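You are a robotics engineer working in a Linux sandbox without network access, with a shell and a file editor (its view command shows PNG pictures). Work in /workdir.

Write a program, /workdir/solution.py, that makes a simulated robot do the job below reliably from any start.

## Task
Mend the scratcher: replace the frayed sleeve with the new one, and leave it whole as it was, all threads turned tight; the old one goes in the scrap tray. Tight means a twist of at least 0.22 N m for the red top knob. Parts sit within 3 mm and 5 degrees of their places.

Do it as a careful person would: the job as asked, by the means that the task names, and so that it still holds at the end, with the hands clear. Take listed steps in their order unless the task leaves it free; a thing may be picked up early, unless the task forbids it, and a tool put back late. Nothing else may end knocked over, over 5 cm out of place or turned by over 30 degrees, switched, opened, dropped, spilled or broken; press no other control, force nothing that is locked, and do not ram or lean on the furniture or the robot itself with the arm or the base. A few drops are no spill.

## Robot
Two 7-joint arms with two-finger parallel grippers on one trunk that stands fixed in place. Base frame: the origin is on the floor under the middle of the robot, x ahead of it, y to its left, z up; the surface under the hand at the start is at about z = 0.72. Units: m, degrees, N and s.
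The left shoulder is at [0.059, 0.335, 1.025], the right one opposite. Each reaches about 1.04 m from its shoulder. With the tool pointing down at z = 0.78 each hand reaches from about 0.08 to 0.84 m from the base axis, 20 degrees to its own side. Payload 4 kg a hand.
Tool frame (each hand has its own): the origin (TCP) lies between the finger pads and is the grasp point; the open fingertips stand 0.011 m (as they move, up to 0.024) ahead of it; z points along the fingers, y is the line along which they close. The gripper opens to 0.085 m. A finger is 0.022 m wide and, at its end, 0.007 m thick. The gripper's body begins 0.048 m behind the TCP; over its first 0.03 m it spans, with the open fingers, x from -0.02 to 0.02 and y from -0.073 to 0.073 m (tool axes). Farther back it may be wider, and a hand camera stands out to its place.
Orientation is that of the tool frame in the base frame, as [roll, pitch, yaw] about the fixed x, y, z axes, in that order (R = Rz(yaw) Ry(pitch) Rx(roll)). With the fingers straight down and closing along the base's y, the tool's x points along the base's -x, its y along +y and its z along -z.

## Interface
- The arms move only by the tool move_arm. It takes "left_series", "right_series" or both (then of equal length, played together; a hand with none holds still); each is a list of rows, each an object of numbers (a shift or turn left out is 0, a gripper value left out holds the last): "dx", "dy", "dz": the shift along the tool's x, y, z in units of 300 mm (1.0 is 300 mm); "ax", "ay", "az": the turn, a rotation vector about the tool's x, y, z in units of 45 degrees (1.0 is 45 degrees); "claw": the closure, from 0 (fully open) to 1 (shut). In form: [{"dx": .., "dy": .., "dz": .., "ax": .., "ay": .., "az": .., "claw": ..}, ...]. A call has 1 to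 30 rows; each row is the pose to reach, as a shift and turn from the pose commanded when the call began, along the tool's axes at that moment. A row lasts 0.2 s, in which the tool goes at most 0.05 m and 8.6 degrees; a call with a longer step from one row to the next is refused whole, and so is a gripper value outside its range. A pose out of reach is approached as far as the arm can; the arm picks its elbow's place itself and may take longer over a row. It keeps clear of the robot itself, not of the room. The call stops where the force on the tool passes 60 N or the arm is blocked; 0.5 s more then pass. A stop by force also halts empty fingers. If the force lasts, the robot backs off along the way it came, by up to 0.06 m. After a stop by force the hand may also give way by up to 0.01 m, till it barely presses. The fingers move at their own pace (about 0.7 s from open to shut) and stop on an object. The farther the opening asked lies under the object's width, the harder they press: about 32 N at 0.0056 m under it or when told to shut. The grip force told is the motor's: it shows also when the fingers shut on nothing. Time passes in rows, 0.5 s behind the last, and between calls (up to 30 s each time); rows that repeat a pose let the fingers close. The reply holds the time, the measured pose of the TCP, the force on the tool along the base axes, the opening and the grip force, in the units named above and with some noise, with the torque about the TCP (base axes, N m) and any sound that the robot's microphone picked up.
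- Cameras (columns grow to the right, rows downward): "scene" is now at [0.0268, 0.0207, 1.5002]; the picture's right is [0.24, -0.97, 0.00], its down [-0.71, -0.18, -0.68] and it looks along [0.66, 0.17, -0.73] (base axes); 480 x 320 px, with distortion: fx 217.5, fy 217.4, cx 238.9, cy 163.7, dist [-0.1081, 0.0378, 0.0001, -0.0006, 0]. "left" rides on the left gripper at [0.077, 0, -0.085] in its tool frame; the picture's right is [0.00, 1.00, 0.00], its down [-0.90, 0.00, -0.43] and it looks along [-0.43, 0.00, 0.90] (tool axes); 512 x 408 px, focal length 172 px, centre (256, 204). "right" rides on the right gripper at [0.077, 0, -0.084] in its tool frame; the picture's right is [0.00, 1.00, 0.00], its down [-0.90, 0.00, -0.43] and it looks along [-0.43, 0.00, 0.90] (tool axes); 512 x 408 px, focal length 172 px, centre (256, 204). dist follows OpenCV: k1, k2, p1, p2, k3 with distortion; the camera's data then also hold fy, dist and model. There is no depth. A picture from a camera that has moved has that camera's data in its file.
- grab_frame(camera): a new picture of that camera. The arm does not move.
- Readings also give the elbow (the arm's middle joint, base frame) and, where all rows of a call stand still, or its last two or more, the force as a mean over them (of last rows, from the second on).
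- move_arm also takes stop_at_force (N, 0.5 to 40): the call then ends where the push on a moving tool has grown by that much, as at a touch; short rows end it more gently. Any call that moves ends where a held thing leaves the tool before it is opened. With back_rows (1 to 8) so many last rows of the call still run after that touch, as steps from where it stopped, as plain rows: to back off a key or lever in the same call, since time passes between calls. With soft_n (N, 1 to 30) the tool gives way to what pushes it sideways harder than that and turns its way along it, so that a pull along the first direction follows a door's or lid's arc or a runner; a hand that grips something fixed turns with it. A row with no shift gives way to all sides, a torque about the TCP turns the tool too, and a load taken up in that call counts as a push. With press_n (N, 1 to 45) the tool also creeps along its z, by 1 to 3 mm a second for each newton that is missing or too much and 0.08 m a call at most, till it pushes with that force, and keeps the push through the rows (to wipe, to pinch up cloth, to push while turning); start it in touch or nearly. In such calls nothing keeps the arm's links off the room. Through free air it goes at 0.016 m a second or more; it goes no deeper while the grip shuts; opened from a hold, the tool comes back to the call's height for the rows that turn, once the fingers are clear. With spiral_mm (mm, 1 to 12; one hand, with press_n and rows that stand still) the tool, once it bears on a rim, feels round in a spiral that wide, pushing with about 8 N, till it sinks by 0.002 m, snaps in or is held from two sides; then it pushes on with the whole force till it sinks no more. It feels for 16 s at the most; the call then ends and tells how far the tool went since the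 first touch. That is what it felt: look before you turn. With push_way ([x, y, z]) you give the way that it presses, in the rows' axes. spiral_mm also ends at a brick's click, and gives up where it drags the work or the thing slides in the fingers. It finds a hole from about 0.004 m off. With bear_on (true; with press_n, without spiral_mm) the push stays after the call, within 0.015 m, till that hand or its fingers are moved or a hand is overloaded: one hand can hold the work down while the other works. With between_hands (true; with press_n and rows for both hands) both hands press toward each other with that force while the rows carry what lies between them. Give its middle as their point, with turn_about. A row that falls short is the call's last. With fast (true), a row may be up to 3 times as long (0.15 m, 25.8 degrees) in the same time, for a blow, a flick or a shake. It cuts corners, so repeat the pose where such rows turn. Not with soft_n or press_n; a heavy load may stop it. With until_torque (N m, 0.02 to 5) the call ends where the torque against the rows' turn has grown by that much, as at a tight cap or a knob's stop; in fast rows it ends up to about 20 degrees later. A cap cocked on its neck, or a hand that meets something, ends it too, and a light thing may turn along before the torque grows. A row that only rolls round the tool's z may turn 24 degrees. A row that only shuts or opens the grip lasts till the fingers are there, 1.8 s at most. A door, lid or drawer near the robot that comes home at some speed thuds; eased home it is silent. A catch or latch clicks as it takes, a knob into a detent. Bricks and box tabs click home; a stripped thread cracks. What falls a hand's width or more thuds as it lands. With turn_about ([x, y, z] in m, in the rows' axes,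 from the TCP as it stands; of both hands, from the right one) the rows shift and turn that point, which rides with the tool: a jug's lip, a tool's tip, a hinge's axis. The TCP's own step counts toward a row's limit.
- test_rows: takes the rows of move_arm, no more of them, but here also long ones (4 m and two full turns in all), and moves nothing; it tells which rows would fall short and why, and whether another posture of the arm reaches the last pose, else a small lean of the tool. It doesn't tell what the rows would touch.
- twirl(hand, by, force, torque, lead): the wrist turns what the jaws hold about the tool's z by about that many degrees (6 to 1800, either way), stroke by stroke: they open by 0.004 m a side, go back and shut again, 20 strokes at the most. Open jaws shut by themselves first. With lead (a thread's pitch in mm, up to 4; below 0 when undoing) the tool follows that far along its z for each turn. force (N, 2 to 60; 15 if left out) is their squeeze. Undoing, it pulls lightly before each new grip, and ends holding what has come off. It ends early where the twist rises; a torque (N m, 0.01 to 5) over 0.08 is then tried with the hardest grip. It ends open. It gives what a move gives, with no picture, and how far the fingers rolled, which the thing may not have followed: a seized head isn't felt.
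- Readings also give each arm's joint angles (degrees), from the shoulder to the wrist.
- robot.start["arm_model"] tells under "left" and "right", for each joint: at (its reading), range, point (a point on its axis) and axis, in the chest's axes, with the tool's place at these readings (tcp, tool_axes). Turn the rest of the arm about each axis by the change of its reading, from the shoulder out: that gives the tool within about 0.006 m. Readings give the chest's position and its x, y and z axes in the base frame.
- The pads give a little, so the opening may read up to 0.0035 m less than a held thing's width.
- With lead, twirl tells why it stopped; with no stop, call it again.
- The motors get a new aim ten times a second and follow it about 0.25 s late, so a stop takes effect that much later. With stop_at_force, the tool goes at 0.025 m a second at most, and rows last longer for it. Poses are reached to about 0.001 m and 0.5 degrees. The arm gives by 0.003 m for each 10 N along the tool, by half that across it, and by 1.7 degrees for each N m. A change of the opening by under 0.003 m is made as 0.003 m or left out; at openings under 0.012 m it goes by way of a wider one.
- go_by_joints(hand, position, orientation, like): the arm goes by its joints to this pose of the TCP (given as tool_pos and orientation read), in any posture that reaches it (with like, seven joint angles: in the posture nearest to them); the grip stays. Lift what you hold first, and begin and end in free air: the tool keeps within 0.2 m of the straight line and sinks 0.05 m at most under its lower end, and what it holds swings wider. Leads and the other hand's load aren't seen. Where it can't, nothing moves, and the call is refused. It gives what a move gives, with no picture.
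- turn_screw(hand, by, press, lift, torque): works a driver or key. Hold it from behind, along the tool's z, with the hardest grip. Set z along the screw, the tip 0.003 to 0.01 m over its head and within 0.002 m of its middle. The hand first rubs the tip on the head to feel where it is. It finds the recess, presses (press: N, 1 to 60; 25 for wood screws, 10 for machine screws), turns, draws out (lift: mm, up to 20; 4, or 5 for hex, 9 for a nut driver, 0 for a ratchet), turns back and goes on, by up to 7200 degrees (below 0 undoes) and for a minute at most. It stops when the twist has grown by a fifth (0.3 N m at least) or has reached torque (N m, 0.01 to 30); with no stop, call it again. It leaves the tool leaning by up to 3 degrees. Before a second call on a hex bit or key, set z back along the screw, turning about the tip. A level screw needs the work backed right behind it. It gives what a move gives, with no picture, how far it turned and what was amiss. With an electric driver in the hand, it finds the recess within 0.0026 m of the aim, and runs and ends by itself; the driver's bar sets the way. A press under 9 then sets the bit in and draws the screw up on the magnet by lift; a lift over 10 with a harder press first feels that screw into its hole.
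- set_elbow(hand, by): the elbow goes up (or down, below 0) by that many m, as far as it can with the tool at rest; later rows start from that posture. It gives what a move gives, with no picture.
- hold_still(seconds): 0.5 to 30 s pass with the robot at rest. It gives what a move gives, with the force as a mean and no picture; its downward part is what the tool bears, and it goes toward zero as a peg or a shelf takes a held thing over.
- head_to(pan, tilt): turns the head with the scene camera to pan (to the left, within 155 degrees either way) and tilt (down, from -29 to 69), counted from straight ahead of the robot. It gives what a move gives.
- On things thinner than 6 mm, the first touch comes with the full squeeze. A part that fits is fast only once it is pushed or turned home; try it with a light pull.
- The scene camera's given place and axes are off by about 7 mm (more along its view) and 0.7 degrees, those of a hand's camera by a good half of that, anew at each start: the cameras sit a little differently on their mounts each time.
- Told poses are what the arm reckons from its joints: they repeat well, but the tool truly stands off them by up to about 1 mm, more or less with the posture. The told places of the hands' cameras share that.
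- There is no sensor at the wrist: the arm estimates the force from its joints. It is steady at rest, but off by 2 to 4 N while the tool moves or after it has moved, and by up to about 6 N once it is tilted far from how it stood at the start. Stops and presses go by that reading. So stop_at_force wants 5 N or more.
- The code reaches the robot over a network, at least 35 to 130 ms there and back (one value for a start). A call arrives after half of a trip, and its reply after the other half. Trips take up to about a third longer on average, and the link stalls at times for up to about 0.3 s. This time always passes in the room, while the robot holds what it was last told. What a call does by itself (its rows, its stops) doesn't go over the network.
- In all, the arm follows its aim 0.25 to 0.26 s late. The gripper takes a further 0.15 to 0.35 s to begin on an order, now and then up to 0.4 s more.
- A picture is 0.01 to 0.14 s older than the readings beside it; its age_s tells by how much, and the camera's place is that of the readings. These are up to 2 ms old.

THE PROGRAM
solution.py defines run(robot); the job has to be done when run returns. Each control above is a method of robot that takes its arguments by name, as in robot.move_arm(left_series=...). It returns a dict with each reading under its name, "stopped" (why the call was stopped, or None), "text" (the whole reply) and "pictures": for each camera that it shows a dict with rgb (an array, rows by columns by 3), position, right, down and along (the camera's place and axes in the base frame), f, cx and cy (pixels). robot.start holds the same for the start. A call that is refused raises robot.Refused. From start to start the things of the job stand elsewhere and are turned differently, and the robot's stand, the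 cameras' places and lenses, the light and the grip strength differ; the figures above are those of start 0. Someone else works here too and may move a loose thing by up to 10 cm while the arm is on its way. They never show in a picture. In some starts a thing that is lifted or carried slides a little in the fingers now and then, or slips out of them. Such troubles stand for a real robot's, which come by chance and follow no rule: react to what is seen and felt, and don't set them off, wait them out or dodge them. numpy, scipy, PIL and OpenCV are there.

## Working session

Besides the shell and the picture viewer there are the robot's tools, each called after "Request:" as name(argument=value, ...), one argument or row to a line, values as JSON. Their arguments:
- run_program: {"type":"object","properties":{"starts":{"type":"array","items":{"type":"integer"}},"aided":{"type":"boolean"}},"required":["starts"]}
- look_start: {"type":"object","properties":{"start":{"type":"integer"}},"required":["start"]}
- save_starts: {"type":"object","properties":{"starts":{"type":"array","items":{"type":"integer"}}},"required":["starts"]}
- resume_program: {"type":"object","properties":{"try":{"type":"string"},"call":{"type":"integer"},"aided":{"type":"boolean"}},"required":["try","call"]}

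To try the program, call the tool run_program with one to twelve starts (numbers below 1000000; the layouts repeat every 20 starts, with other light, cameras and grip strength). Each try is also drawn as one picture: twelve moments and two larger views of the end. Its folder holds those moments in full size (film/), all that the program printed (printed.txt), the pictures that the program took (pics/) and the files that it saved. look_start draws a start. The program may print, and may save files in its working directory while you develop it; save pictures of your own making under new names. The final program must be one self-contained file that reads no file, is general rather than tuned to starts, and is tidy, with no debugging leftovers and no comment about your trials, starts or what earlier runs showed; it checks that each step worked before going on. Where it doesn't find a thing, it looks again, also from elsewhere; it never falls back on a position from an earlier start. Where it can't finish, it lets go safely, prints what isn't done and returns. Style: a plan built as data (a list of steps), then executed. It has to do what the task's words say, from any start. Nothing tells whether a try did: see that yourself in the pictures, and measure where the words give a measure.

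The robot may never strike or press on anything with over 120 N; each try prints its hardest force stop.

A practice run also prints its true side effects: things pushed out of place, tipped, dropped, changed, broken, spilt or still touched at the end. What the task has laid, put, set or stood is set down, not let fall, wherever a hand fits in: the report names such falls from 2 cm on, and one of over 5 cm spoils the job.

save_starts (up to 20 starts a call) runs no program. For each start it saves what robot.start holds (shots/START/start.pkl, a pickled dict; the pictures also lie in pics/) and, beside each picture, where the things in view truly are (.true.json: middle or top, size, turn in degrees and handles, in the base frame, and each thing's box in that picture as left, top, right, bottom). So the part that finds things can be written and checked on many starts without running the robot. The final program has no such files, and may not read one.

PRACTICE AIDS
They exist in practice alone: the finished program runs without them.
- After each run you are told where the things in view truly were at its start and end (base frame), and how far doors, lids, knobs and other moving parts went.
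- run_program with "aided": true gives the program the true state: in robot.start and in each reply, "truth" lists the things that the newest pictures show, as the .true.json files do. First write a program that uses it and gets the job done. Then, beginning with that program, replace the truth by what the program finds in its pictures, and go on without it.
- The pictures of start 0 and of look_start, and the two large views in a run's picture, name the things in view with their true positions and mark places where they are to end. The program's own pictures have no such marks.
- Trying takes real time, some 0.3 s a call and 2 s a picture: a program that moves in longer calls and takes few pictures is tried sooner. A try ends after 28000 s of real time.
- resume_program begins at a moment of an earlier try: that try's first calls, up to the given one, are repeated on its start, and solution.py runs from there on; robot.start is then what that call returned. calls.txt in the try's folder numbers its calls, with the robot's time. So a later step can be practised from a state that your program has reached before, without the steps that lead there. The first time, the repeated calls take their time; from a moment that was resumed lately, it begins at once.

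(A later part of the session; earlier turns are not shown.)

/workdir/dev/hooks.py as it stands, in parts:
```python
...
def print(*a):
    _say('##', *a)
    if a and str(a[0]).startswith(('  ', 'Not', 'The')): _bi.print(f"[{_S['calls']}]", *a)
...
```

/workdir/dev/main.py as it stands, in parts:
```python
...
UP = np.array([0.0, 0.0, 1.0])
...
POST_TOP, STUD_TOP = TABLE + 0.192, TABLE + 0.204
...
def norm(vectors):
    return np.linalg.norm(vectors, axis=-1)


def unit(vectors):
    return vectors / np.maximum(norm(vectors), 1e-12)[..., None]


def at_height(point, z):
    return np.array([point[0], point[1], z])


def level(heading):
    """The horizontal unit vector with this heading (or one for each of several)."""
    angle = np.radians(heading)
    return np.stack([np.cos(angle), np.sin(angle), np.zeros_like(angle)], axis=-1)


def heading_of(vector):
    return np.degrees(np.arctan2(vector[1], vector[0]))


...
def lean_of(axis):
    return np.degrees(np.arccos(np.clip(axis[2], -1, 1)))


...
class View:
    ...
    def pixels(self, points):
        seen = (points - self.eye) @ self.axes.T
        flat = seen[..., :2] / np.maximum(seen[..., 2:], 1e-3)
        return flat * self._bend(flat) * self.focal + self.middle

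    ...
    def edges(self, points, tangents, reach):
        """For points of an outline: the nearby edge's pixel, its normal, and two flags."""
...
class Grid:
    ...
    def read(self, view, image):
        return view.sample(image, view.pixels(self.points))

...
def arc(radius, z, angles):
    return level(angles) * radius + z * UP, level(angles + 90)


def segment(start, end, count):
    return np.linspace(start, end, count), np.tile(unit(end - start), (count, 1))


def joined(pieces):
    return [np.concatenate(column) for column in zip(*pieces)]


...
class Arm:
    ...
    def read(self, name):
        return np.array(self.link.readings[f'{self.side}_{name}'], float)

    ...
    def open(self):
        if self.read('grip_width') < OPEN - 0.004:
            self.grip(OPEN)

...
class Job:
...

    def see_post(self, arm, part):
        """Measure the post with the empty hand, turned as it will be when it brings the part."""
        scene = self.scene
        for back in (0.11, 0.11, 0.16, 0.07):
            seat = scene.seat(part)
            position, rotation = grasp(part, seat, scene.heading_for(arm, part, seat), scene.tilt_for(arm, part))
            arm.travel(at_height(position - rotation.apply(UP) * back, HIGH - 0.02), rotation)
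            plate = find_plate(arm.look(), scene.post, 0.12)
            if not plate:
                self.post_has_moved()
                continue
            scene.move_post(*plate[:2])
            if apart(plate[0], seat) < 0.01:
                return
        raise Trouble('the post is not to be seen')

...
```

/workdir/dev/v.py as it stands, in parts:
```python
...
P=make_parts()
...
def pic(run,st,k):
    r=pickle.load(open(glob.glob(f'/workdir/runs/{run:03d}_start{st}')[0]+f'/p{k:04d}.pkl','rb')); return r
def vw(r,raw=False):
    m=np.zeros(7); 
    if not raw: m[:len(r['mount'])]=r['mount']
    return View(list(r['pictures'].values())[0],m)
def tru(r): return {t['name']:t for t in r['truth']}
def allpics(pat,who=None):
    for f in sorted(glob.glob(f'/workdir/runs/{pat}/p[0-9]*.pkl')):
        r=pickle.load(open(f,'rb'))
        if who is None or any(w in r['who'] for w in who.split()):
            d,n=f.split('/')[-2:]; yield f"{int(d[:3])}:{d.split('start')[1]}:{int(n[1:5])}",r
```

```bash
cd /workdir && cat dev/hooks.py dev/build.sh dev/v.py dev/show.py dev/lg.sh dev/t1.py dev/turns.py; cat dev/exp_torque.py; nproc; free -g
```

```text
# ================= development hooks =================
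import traceback as _tb, pickle as _pk, sys as _sys, builtins as _bi, time as _time
_S = {'n': 0, 'truth': {}, 'link': None, 'calls': 0, 'rel': None}
_NAMES = {'red knob': 'red top knob'}
_log = open('log.txt', 'w', buffering=1)
def _say(*a):
    t = _S['link'].readings.get('time', 0) if _S['link'] else 0
    _bi.print(f"[{_S['calls']} {t:.0f}s]", *a, file=_log)
def print(*a):
    _say('##', *a)
    if a and str(a[0]).startswith(('  ', 'Not', 'The')): _bi.print(f"[{_S['calls']}]", *a)
def _true(part):
    t = _S['truth'].get(_NAMES.get(part.name, part.name))
    if t is None or 'centre' not in t: return None
    c = np.array(t['centre'])
    return c - UP * 0.0045 * np.cos(np.radians(t['tilt'])) if part.is_ball else c
def _mm(v): return '(' + ' '.join(f'{x*1e3:.1f}' for x in v) + ')'
_call = Link.call
def _call2(self, control, **kw):
    _S['link'] = self; _S['calls'] += 1
    r = _call(self, control, **kw)
    if r.get('truth'): _S['truth'] = {t['name']: t for t in r['truth']}
    if control == 'grab_frame':
        job = _S.get('job'); cam = kw['camera']
        _pk.dump(dict(pictures=r['pictures'], truth=r.get('truth', []), who=[f.name for f in _tb.extract_stack()[-12:]],
                      mount=job.arms[cam].mount if job and cam != 'scene' else np.zeros(7),
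                      readings={k: v for k, v in self.readings.items() if k.startswith(('left_', 'right_'))},
                      post=job.scene.post if job else None, parts={k: (p.place, p.centre, p.axis) for k, p in job.parts.items()} if job else None), open(f"p{_S['calls']:04d}.pkl", 'wb'))
    elif control == 'move_arm':
        h = 'left' if 'left_series' in kw else 'right'; job = _S.get('job'); arm = job.arms[h]; ex = ''
        if arm.load and _true(arm.load) is not None:
            t = _S['truth'][_NAMES.get(arm.load.name, arm.load.name)]
            ex = f" load err {_mm(arm.load_pose()[0] - _true(arm.load))} tilt {t['tilt']} est {lean_of(arm.load_pose()[1]):.1f}"
        heard = [l for l in r['text'].split('\n') if 'heard' in l or 'since the first' in l]
        _say(' mv', next(n for n in (_sys._getframe(i).f_code.co_name for i in range(2, 9)) if n not in ('try_move', 'move', 'creep', 'play')), h[0], len(kw[h + '_series']), r[h + '_tool_pos'], 'F', r[h + '_contact_force'], 'Tz', r[h + '_ft_torque'][2], 'w', r[h + '_grip_width'], r[h + '_grasp_force'],
             'J', [round(x) for x in r[h + '_joint angles']], 'ez', round(r[h + '_elbow'][2], 2), (r['stopped'] or '')[:90], *heard, ex)
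    return r
Link.call = _call2
_init = Job.__init__
def _init2(self, robot):
    _S['job'] = self; _init(self, robot)
Job.__init__ = _init2
def _wrap_part(name):
    f = globals()[name]
    def g(view, part, *a, **k):
        r = f(view, part, *a, **k); t = _true(part); T = _S['truth'].get(_NAMES.get(part.name, part.name), {})
        if _sys._getframe(1).f_code.co_name != '<listcomp>' and _sys._getframe(1).f_code.co_name != 'knob_pose' or name != 'find_ball':
            _say(' see', name, part.name, 'NONE' if not r else f"{_mm(r.centre - t) if t is not None else np.round(r.centre, 4)} {r.score:.2f} lean {lean_of(r.axis):.0f}/{T.get('tilt')} h {heading_of(r.axis):.0f}")
        return r
    globals()[name] = g
for _n in ('find_standing', 'find_ball', 'find_lying', 'knob_pose'): _wrap_part(_n)
_fp = find_plate
def find_plate(view, *a):
    r = _fp(view, *a); t = _S['truth'].get('scratcher base')
    _say(' see plate', 'head' if 'dist' in view.picture else 'hand', 'NONE' if not r else f"{_mm((r[0] - t['centre'])[:2]) if t else np.round(r[0], 4)} " + ' '.join(f'{x:.2f}' for x in r[2:]))
    return r
_cal = fit_mount
def fit_mount(*a):
    r = _cal(*a); t = _true(_S['job'].parts['knob'])
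    _say(' see calib', len(a[0]), _mm(r[0][:3]), np.round(np.degrees(r[0][3:6]), 2), round(r[0][6], 3), _mm(r[1] - t) if t is not None else r[1], _mm([r[2]]))
    return r
_tl = Job.track_load
def _tl2(self, arm):
    b = arm.load_pose(); _tl(self, arm); c, ax = arm.load_pose(); t = _true(arm.load)
    _say(' see load', arm.load.name, 'change', _mm(c - b[0]), 'err', _mm(c - t) if t is not None else np.round(c, 4), f'lean {lean_of(ax):.1f}', 'true', _S['truth'].get(_NAMES.get(arm.load.name, arm.load.name), {}).get('tilt'))
Job.track_load = _tl2
_fs = Scene.free_spot
def _fs2(self, arm, part, *a):
    t0 = _time.process_time(); r = _fs(self, arm, part, *a); _say(' spot', part.name, arm.side, np.round(r, 2), f'{_time.process_time() - t0:.1f}s'); return r
Scene.free_spot = _fs2
cd /workdir/dev; cat src/[a-z]_*.py > main.py
if [ "$1" = final ]; then cp main.py ../solution.py; else cat main.py hooks.py $@ > ../solution.py; fi
python3 -m pyflakes main.py 2>/dev/null; python3 -m py_compile ../solution.py; wc -l main.py; date
import pickle,glob,json,os
exec(''.join(open(f'/workdir/dev/src/{n}.py').read() for n in ('a_head','b_vision')))
np.set_printoptions(precision=4,suppress=True,linewidth=200)
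P=make_parts()
def load(f):
    r=pickle.load(open(f,'rb')); return list(r['pictures'].values())[0],{t['name']:t for t in r.get('truth',[])}
def pic(run,st,k):
    r=pickle.load(open(glob.glob(f'/workdir/runs/{run:03d}_start{st}')[0]+f'/p{k:04d}.pkl','rb')); return r
def vw(r,raw=False):
    m=np.zeros(7); 
    if not raw: m[:len(r['mount'])]=r['mount']
    return View(list(r['pictures'].values())[0],m)
def tru(r): return {t['name']:t for t in r['truth']}
def allpics(pat,who=None):
    for f in sorted(glob.glob(f'/workdir/runs/{pat}/p[0-9]*.pkl')):
        r=pickle.load(open(f,'rb'))
        if who is None or any(w in r['who'] for w in who.split()):
            d,n=f.split('/')[-2:]; yield f"{int(d[:3])}:{d.split('start')[1]}:{int(n[1:5])}",r
import cv2,numpy as np,sys,pickle,glob
cols=int(sys.argv[1]); sc=float(sys.argv[2]); ims=[]
for n in sys.argv[3:]:
    run,st,k=n.split(':'); d=glob.glob(f'/workdir/runs/{int(run):03d}_start{st}')[0]
    im=list(pickle.load(open(f'{d}/p{int(k):04d}.pkl','rb'))['pictures'].values())[0]['rgb'][...,::-1]
    c=np.zeros((408,512,3),np.uint8); h,w=min(408,im.shape[0]),min(512,im.shape[1]); c[:h,:w]=im[:h,:w]
    cv2.putText(c,n,(5,18),0,0.6,(0,255,255),2); ims.append(c)
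while len(ims)%cols: ims.append(ims[0]*0)
m=np.vstack([np.hstack(ims[i:i+cols]) for i in range(0,len(ims),cols)])
cv2.imwrite('/workdir/pics/a.png',cv2.resize(m,None,fx=sc,fy=sc,interpolation=cv2.INTER_CUBIC if sc>1 else cv2.INTER_AREA))
awk -F'[][ ]' -v a=$2 -v b=$3 '$2>=a && $2<=b' runs/$1/log.txt | sed 's/mv _call2//; s/J \[.*ez \([0-9.]*\)/ez\1/; s/the force on the tool changed by as much as was asked; the[a-z ]*/FORCE /; s/stopped in row/STOP/' | cut -c1-${4:-230}
exec(open('dev/v.py').read())
N={'new':'new sleeve','blue':'blue sleeve','collar':'wooden collar','frayed':'frayed sleeve'}
tiles=[]
for run,st,k,n in [(17,12,152,'new'),(17,3,105,'blue'),(17,1,146,'frayed'),(17,12,202,'collar'),(17,12,183,'new'),(17,1,92,'blue'),(17,0,106,'collar'),(17,2,130,'frayed')]:
    r=pic(run,st,k); v=vw(r); part=P[n]; t=np.array(tru(r)[N[n]]['centre'])
    c,ax,sh=fit_part(v,part,t,UP,(0.004,0.004,0.0003,0,0,0),(3,2,2))
    f=find_standing(v,part,t,0.12)
    print(n,(c-t)*1e3,sh,f and f.score, r['parts'][n][1]-t, v.wood)
    im=v.picture['rgb'][...,::-1]; S=4
    big=cv2.resize(im,None,fx=S,fy=S,interpolation=cv2.INTER_CUBIC)
    pts,_=part_outline(part,v.eye-c)
    for p in v.pixels(c+pts): cv2.circle(big,tuple(int(x) for x in (p+0.5)*S),1,(0,255,0),-1)
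    m=((v.pixels(c+UP*part.above*0.6)+0.5)*S).astype(int); big=cv2.copyMakeBorder(big,300,300,300,300,0)
    tiles.append(cv2.resize(big[m[1]:m[1]+600,m[0]+40:m[0]+560],None,fx=0.8,fy=0.8,interpolation=cv2.INTER_AREA))
cv2.imwrite('pics/a.png',np.vstack([np.hstack(tiles[:4]),np.hstack(tiles[4:])]))
import sys,glob,pickle
last=None
for f in sorted(glob.glob(f'runs/{sys.argv[1]}/p0*.pkl')):
    k=int(f[-8:-4])
    if k<int(sys.argv[2]): continue
    r=pickle.load(open(f,'rb')); T={t['name']:t for t in r['truth']}
    row=[(n[:4],T[n].get('yaw')) for n in ('scratcher base','red top knob','blue sleeve','new sleeve') if n in T]
    if row!=last: print(k,row)
    last=row

def run(robot):
    job = Job(robot); link = job.link; knob = job.parts['knob']; side = 'right'; arm = job.arms[side]
    knob.centre = np.array([0.6822, -0.060, 0.927])
    def yaw():
        link.call('grab_frame', camera=side)
        T = _S['truth']; b = T['scratcher base']['yaw']
        return f"rel {wrap(T['red top knob']['yaw'] - b)} base {b} w {arm.read('grip_width')} F {arm.read('contact_force')}"
    def tz(): return float(arm.read('ft_torque')[2])
    def steps(n, a):
        out = []
        for i in range(n):
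            arm.revolve(knob.centre, a); out.append(tz())
        return out
    for tilt in (0, 35, 15):
        arm.grip(OPEN); arm.move(grasp(knob, knob.centre, arm.heading(knob.centre, 40 if tilt else 0), tilt)); arm.grip(LOOSE_PINCH)
        _bi.print('tilt', tilt, yaw())
        _bi.print('open cw', steps(5, -2))
        arm.grip(HARD_PINCH)
        for i in range(5): _bi.print('cw', steps(5, -2.5), yaw())
        arm.grip(LOOSE_PINCH); _bi.print('open ccw', steps(3, 2))
        arm.grip(HARD_PINCH)
        for i in range(5): _bi.print('ccw', steps(5, 2.5), yaw())
2
               total        used        free      shared  buff/cache   available
Mem:               3           0           3           0           0           3
Swap:              0           0           0
```

```bash
cd /workdir && python3 dev/t1.py && cat dev/t2.py
```

```text
new [ 0.0378  0.3878 -0.0452] 0.34375 0.8291163 [ 0.0008  0.0007 -0.0003] [0.242  0.6312 4.7662]
blue [ 0.1253 -0.0869 -0.192 ] 0.6058394160583942 None [ 0.0004 -0.0018  0.    ] [0.1769 0.4923 5.0638]
frayed [ 0.0751  0.3686 -0.0852] 0.3023255813953488 None [ 0.0006  0.0028 -0.0002] [0.3047 0.837  4.9437]
collar [-0.0796 -0.2333 -0.0123] 0.4732142857142857 0.7365551 [ 0.0683  0.253  -0.2161] [0.223  0.5579 5.0197]
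new [ 0.1093  0.1371 -0.1711] 0.359375 0.87439275 [ 0.1021 -0.2542 -0.2166] [0.2067 0.5707 5.0377]
blue [-0.3653  0.9775 -0.0504] 0.328125 0.40553358 [ 0.      0.0006 -0.1025] [0.2028 0.5596 5.034 ]
collar [ 0.8406 -0.2698 -0.2175] 0.5267857142857143 0.7100127 [ 0.0016  0.0003 -0.1162] [0.2343 0.6869 5.1906]
frayed [-0.5606 -0.3029 -0.0836] 0.5083333333333333 0.578092 [-0.0003  0.0003 -0.1952] [0.2572 0.69   4.8963]
exec(open('dev/v.py').read())
N={'new':'new sleeve','blue':'blue sleeve','collar':'wooden collar','frayed':'frayed sleeve'}
circle=np.arange(0,360,6.)
res={k:[] for k in N}
for name,r in allpics('017_*','track track_load'):
    if 'scene' in r['pictures']: continue
    T=tru(r); v=None
    for n,full in N.items():
        if full not in T or T[full]['tilt']>1 or r['parts'][n][0]=='post': continue
        t=np.array(T[full]['centre']); part=P[n]
        v=v or vw(r)
        top=t+UP*part.above; d=norm(top-v.eye); px=v.pixels(top)
        if d>0.16 or abs(px[0]-256)>40: continue
        out=[]
        for R,dz in ((part.radius-0.001,0.001),(0.0092,0.001)):
            x=np.array([0,0,R,dz])
            for reach in (5,3,2):
                pts,tan=arc(x[2],-x[3],circle); 
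                found,normal,vis,good=v.edges(top+[x[0],x[1],0]+pts,tan,reach)
                if good.sum()<20: break
                def f(y):
                    p,_=arc(y[2],-dz,circle)
                    return np.sum((v.pixels(top+[y[0],y[1],0]+p)-found)*normal,axis=1)[good]
                x[:3]=least_squares(f,x[:3],loss='cauchy',f_scale=0.4,x_scale=1e-3).x
            fw=unit((top-v.eye)*[1,1,0])
            out+= [x[:2]@fw[:2]*1e3, x[2]*1e3, np.mean(abs(f(x[:3]))<0.6)*good.mean()]
        res[n].append([d*1e3,lean_of(unit(v.eye-top))]+out)
for n in res:
    a=np.array(res[n])
    for lo,hi in ((0,110),(110,170)):
        b=a[(a[:,0]>lo)&(a[:,0]<hi)]
        if len(b): print(n,len(b),'median',np.round(np.median(b,0),2),'sd',np.round(b.std(0),2))
```

View /workdir/pics/a.png

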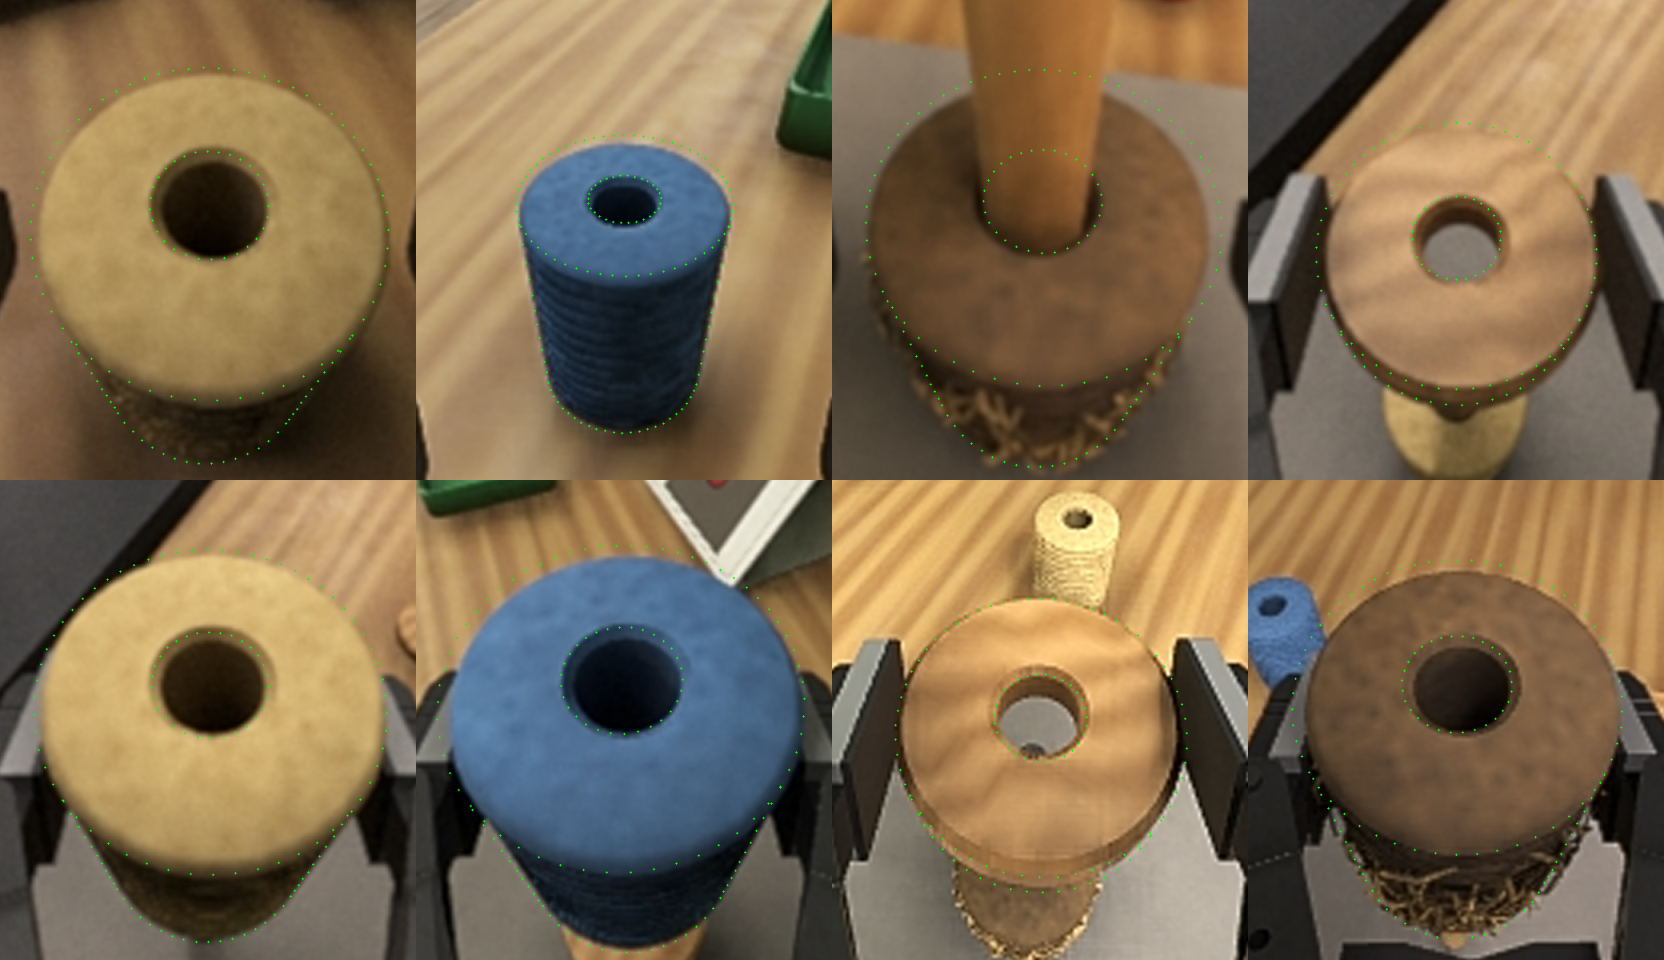

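```bash
cd /workdir && cat > dev/t5.py <<'EOF'
exec(open('dev/v.py').read())
N={'new':'new sleeve','blue':'blue sleeve','collar':'wooden collar','frayed':'frayed sleeve','knob':'red top knob'}
for name,r in allpics('01[67]_*','track_load'):
    T=tru(r); side=list(r['pictures'])[0]
    pos=np.array(r['readings'][side+'_tool_pos']); rot=Rotation.from_euler('xyz',r['readings'][side+'_orientation'],degrees=True)
    for n,(place,c,ax) in r['parts'].items():
        if place=='hand' and N[n] in T:
            t=np.array(T[N[n]]['centre']); d=t-pos; h=unit(rot.apply([0,0,1.])*[1,1,0])
            print(name,n,'fwd %.1f side %.1f up %.1f'%(d@h*1e3,d@np.cross(UP,h)*1e3,d[2]*1e3),'tilt',T[N[n]]['tilt'],'tooltilt %.1f'%lean_of(-rot.apply(UP)),'w',r['readings'][side+'_grip_width'],r['readings'][side+'_grasp_force'], r['who'][-4])
EOF
python3 dev/t5.py
```

```text
17:0:92 blue fwd 1.9 side -1.5 up -16.4 tilt 0 tooltilt 65.2 w 0.0557 31.5 track_load
17:0:106 collar fwd 7.6 side -1.9 up -13.7 tilt 0 tooltilt 65.2 w 0.0602 26.3 track_load
17:0:108 collar fwd 7.7 side -1.7 up -13.2 tilt 0 tooltilt 65.2 w 0.0602 26.3 track_load
17:0:123 frayed fwd 1.4 side -1.1 up -14.9 tilt 0 tooltilt 65.1 w 0.0557 31.4 track_load
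17:0:145 new fwd 0.4 side 0.4 up -14.8 tilt 0 tooltilt 64.9 w 0.0541 30.6 track_load
17:0:164 collar fwd 8.9 side -0.9 up -13.1 tilt 0 tooltilt 65.1 w 0.0595 27.0 track_load
17:0:182 blue fwd -1.3 side -0.2 up -14.8 tilt 1 tooltilt 65.0 w 0.0557 31.5 track_load
17:0:207 knob fwd -1.2 side -1.8 up -3.6 tilt 1 tooltilt 0.1 w 0.0474 30.0 track_load
17:0:213 knob fwd -1.3 side 1.4 up -3.0 tilt 0 tooltilt 0.3 w 0.0474 30.2 track_load
17:1:92 blue fwd -0.6 side -0.2 up -14.6 tilt 0 tooltilt 65.0 w 0.0543 34.7 track_load
17:1:94 blue fwd -0.3 side -0.6 up -14.4 tilt 0 tooltilt 65.0 w 0.0543 34.4 track_load
17:1:110 collar fwd 6.5 side 0.2 up -13.0 tilt 0 tooltilt 64.9 w 0.0585 43.2 track_load
17:1:112 collar fwd 6.3 side -0.3 up -13.3 tilt 0 tooltilt 64.9 w 0.0585 43.2 track_load
17:12:101 blue fwd 0.3 side 0.4 up -15.3 tilt 0 tooltilt 65.1 w 0.0556 25.2 track_load
17:12:115 collar fwd 9.7 side 0.3 up -13.4 tilt 0 tooltilt 65.1 w 0.0601 22.4 track_load
17:12:117 collar fwd 9.3 side 0.3 up -13.4 tilt 0 tooltilt 65.1 w 0.0601 22.3 track_load
17:12:135 frayed fwd -1.5 side -0.3 up -14.8 tilt 0 tooltilt 64.8 w 0.0547 25.2 track_load
17:12:183 new fwd 0.9 side 0.2 up -15.5 tilt 0 tooltilt 64.9 w 0.0556 20.5 track_load
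17:12:202 collar fwd 9.4 side 0.4 up -13.6 tilt 0 tooltilt 65.2 w 0.0596 22.6 track_load
17:12:214 collar fwd 8.5 side 0.1 up -7.2 tilt 21 tooltilt 69.4 w 0.058 23.9 track_load
17:12:236 collar fwd 5.2 side -0.1 up -13.3 tilt 0 tooltilt 65.0 w 0.0596 22.4 track_load
17:12:270 blue fwd -0.6 side 0.3 up -14.5 tilt 0 tooltilt 64.8 w 0.0556 24.9 track_load
17:12:281 blue fwd -11.3 side -0.2 up 2.3 tilt 0 tooltilt 63.9 w 0.0536 20.6 track_load
17:19:122 blue fwd 0.2 side 1.5 up -14.1 tilt 0 tooltilt 65.1 w 0.054 27.1 track_load
17:19:124 blue fwd -0.4 side 1.3 up -14.1 tilt 0 tooltilt 65.1 w 0.054 26.9 track_load
17:19:138 collar fwd 8.6 side 1.4 up -13.8 tilt 0 tooltilt 64.9 w 0.058 27.0 track_load
17:19:155 frayed fwd 3.0 side -0.5 up -14.4 tilt 0 tooltilt 64.8 w 0.0555 27.4 track_load
17:19:175 new fwd 0.3 side 0.9 up -15.3 tilt 1 tooltilt 64.9 w 0.0555 27.0 track_load
17:19:195 collar fwd 5.8 side 0.8 up -16.2 tilt 7 tooltilt 65.1 w 0.058 27.3 track_load
17:19:214 blue fwd 0.6 side 0.3 up -15.5 tilt 0 tooltilt 65.2 w 0.054 27.1 track_load
17:19:241 knob fwd 5.5 side 0.7 up -5.9 tilt 0 tooltilt 34.8 w 0.0476 27.1 track_load
17:19:247 knob fwd 5.9 side 0.8 up -5.7 tilt 3 tooltilt 34.9 w 0.0476 27.1 track_load
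17:19:249 knob fwd 5.3 side 0.1 up -5.2 tilt 0 tooltilt 35.2 w 0.0476 26.7 track_load
17:19:464 knob fwd 6.4 side 1.1 up -5.5 tilt 0 tooltilt 34.8 w 0.0472 27.4 track_load
17:19:494 knob fwd 6.2 side 0.9 up -5.3 tilt 0 tooltilt 35.1 w 0.0467 26.9 track_load
17:19:524 knob fwd 5.7 side 0.6 up -5.7 tilt 0 tooltilt 35.0 w 0.0467 27.2 track_load
17:19:528 knob fwd 5.6 side 0.8 up -5.6 tilt 0 tooltilt 35.0 w 0.0467 27.4 track_load
17:2:97 blue fwd -0.4 side -0.5 up -14.6 tilt 0 tooltilt 64.9 w 0.0544 42.8 track_load
17:2:111 collar fwd 7.4 side -0.5 up -13.4 tilt 0 tooltilt 65.2 w 0.0589 43.0 track_load
17:2:113 collar fwd 8.0 side 0.7 up -13.3 tilt 0 tooltilt 65.2 w 0.0589 43.4 track_load
17:2:130 frayed fwd 0.2 side 0.3 up -15.0 tilt 0 tooltilt 65.0 w 0.0547 42.4 track_load
17:2:132 frayed fwd 0.2 side 0.5 up -15.3 tilt 0 tooltilt 65.0 w 0.0547 42.3 track_load
17:2:172 new fwd -0.6 side 0.2 up -15.3 tilt 0 tooltilt 64.9 w 0.0556 43.1 track_load
17:2:192 collar fwd 6.9 side 0.0 up -13.3 tilt 0 tooltilt 65.0 w 0.0583 44.3 track_load
17:2:209 blue fwd 0.2 side 0.4 up -14.8 tilt 0 tooltilt 64.9 w 0.054 42.8 track_load
17:2:311 knob fwd -0.1 side 0.2 up -4.5 tilt 1 tooltilt 0.3 w 0.0468 42.9 track_load
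17:2:317 knob fwd -0.1 side 0.3 up -1.6 tilt 0 tooltilt 0.1 w 0.0468 42.1 track_load
17:2:319 knob fwd -0.2 side -0.4 up -3.6 tilt 0 tooltilt 0.2 w 0.0464 41.7 track_load
17:3:98 blue fwd 0.7 side -0.0 up -15.2 tilt 0 tooltilt 65.1 w 0.0556 28.0 track_load
17:3:100 blue fwd 1.4 side 0.5 up -15.2 tilt 0 tooltilt 65.1 w 0.0556 27.7 track_load
17:3:122 collar fwd 10.6 side 0.3 up -13.0 tilt 0 tooltilt 65.0 w 0.06 24.5 track_load
17:3:138 frayed fwd 1.6 side 0.1 up -16.0 tilt 0 tooltilt 65.2 w 0.0553 28.4 track_load
17:3:173 new fwd 0.9 side -0.1 up -15.8 tilt 0 tooltilt 64.8 w 0.0553 29.1 track_load
17:3:192 collar fwd 7.7 side 0.2 up -13.5 tilt 0 tooltilt 65.0 w 0.0597 25.4 track_load
17:3:220 blue fwd 0.8 side 0.0 up -13.6 tilt 0 tooltilt 64.9 w 0.0553 28.9 track_load
17:3:246 knob fwd 0.6 side -0.4 up -3.5 tilt 0 tooltilt 0.1 w 0.0476 28.2 track_load
17:3:252 knob fwd 0.2 side 0.1 up -3.7 tilt 0 tooltilt 0.3 w 0.0476 28.7 track_load
```

```bash
cd /workdir && cat > dev/t6.py <<'EOF'
exec(open('dev/v.py').read())
N={'new':'new sleeve','blue':'blue sleeve','collar':'wooden collar','frayed':'frayed sleeve'}
data={k:[] for k in N}
for name,r in allpics('017_*','track track_load'):
    if 'scene' in r['pictures']: continue
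    T=tru(r); v=None
    for n,full in N.items():
        if full not in T or T[full]['tilt']>0 or r['parts'][n][0]=='post': continue
        t=np.array(T[full]['centre']); part=P[n]
        v=v or vw(r)
        top=t+UP*part.above; d=norm(top-v.eye); px=v.pixels(top)
        if d>0.2 or abs(px[0]-256)>40: continue
        data[n].append((name,v,t))
circle=np.arange(0.,360,6)
def model(part,eye,p):
    Rr,drop,Rs,Rb,dropb,Bi,db=p
    sp=np.degrees(np.arccos(min(1,Rs/norm(eye[:2])))); h=heading_of(eye)
    pcs=[arc(Rr,part.above-drop,circle),arc(Bi,part.above-db,circle[::2]),arc(Rb,-part.below+dropb,h+np.linspace(-0.9,0.9,16)*sp0)]
    for s in (-sp,sp):
        foot=level(h+s)*Rs; pcs.append(segment(foot-UP*part.below*.9,foot+UP*part.above*.8,int(part.above*300)))
    return joined(pcs)
sp0=50
for n in N:
    part=P[n]; D=data[n]
    p=np.array([0.0273,0.0017,0.0275,0.0273,0.0017,0.0087,0.0015]) if n!='collar' else np.array([0.029,0.001,0.029,0.029,0.001,0.0087,0.001])
    sh=np.zeros((len(D),3))
    for reach in (3,2,2):
        obs=[]
        for (name,v,t),s in zip(D,sh):
            pts,tan=model(part,v.eye-t-s,p); obs.append(v.edges(t+s+pts,tan,reach))
        def res(x,raw=False):
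            p=x[:7]; out=[]
            for (name,v,t),s,(found,normal,vis,good) in zip(D,x[7:].reshape(-1,3),obs):
                pts,_=model(part,v.eye-t-s,p); m=np.sum((v.pixels(t+s+pts)-found)*normal,axis=1)
                out.append(np.where(good,m,np.nan) if raw else m[good])
                if not raw: out.append(s/[0.001,0.001,0.0005]*0.5)
            return np.array(out) if raw else np.concatenate(out+[(x[3:5]-x[:2])/0.001])
        x=least_squares(res,np.concatenate([p,sh.ravel()]),loss='cauchy',f_scale=0.5,x_scale=1e-3,max_nfev=8).x
        p,sh=x[:7],x[7:].reshape(-1,3)
    m=res(x,True)
    print(n,len(D),np.round(p*1e3,2),'shift',np.round(sh.mean(0)*1e3,2),np.round(sh.std(0)*1e3,2))
    for nm,sl in (('rim',slice(0,60)),('bore',slice(60,90)),('bot',slice(90,106)),('side',slice(106,None))):
        print('   ',nm,'share %.2f'%np.mean(abs(m[:,sl])<0.8),'mad %.2f'%np.nanmedian(abs(m[:,sl])))
EOF
time python3 dev/t6.py 2>&1 | grep -v Warn
```

```text
new 22 [27.9   2.51 27.92 27.85  2.52  8.5   2.43] shift [ 0.49 -0.04 -0.23] [0.52 0.56 0.95]
    rim share 0.84 mad 0.25
    bore share 0.94 mad 0.17
    bot share 0.73 mad 0.31
    side share 0.71 mad 0.19
blue 32 [27.77  2.5  27.73 27.46  2.44  8.49  2.27] shift [0.43 0.02 0.22] [0.63 0.58 0.66]
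    rim share 0.84 mad 0.20
    bore share 0.98 mad 0.13
    bot share 0.75 mad 0.11
    side share 0.75 mad 0.12
collar 34 [28.16  0.12 28.18 29.13  0.74  9.63 -0.38] shift [0.28 0.15 0.04] [0.63 0.62 1.  ]
    rim share 0.74 mad 0.23
    bore share 0.80 mad 0.32
    bot share 0.62 mad 0.38
    side share 0.64 mad 0.57
frayed 11 [27.9   2.71 27.93 27.95  2.83  8.62  2.57] shift [-0.5  -0.65 -0.28] [1.03 0.79 0.73]
    rim share 0.87 mad 0.17
    bore share 0.96 mad 0.11
    bot share 0.90 mad 0.17
    side share 0.71 mad 0.41
real	0m33.403s
user	0m40.270s
sys	0m1.211s
```

```bash
cd /workdir && sed -e 's/for n in N:$/for n in ["collar"]:/' -e 's/\[0.029,0.001,0.029,0.029,0.001,0.0087,0.001\]/[0.030,0.002,0.03,0.03,0.002,0.0085,0.002]/' -e 's/(3,2,2)/(1.5,1.5,1.5)/' dev/t6.py > /tmp/t6b.py && python3 /tmp/t6b.py 2>&1 | grep -v Warn; cat > /tmp/z.py <<'EOF'
exec(open('dev/v.py').read())
tiles=[]
for run,st,k in [(17,12,202),(17,0,106),(17,19,195),(17,3,192),(17,2,192),(17,1,110)]:
    r=pic(run,st,k); v=vw(r); t=np.array(tru(r)['wooden collar']['centre'])
    m=v.pixels(t).astype(int); im=v.picture['rgb'][m[1]-50:m[1]+50,m[0]-55:m[0]+55,::-1]
    tiles.append(cv2.resize(im,None,fx=5,fy=5,interpolation=cv2.INTER_CUBIC))
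cv2.imwrite('pics/a.png',np.vstack([np.hstack(tiles[:3]),np.hstack(tiles[3:])]))
EOF
python3 /tmp/z.py
```

```text
collar 34 [29.79  2.4  29.64 29.57  1.54  8.55  2.03] shift [ 0.57 -0.2   0.04] [0.57 0.59 0.91]
    rim share 0.70 mad 0.26
    bore share 0.83 mad 0.18
    bot share 0.77 mad 0.17
    side share 0.85 mad 0.16
```

View /workdir/pics/a.png

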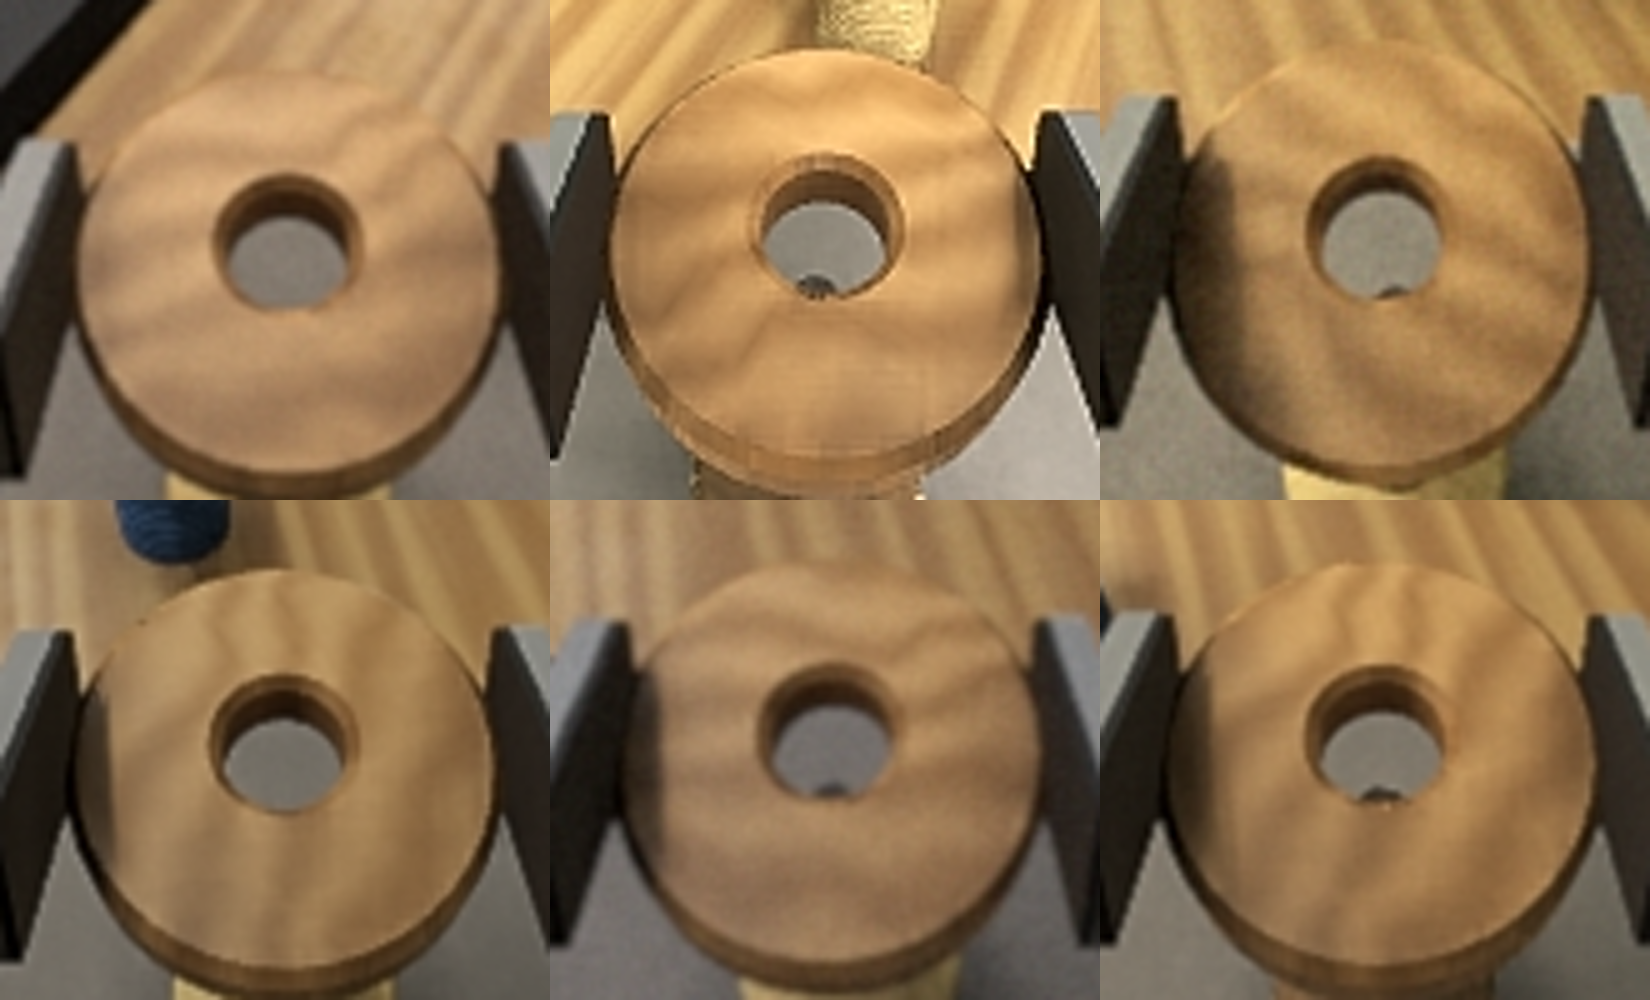

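```bash
cd /workdir && cat > /tmp/z.py <<'EOF'
exec(open('dev/v.py').read())
tiles=[]
for name,r in allpics('017_*'):
    if 'scene' in r['pictures'] or r['parts']['knob'][0]=='post': continue
    T=tru(r)
    if 'scratcher base' not in T: continue
    v=vw(r); t=at_height(T['scratcher base']['centre'],STUD_TOP-0.01); d=norm(t-v.eye); m=v.pixels(t).astype(int)
    if d>0.25 or not(50<m[0]<460 and 50<m[1]<350): continue
    tiles.append((name,r['who'][-4],d,v.picture['rgb'][m[1]-30:m[1]+40,m[0]-30:m[0]+30,::-1]))
print(len(tiles))
sel=[t for t in tiles if t[1] in('see_post',)][:20]+[t for t in tiles if t[1]=='track'][::2][:20]
ims=[]
for n,w,d,im in sel:
    im=cv2.resize(im,None,fx=3,fy=3,interpolation=cv2.INTER_CUBIC); cv2.putText(im,f'{n} {d*1e3:.0f}',(2,12),0,0.45,(0,255,255),1); ims.append(im)
while len(ims)%10: ims.append(ims[0]*0)
cv2.imwrite('pics/a.png',np.vstack([np.hstack(ims[i:i+10]) for i in range(0,len(ims),10)]))
EOF
python3 /tmp/z.py
```

```text
173
```

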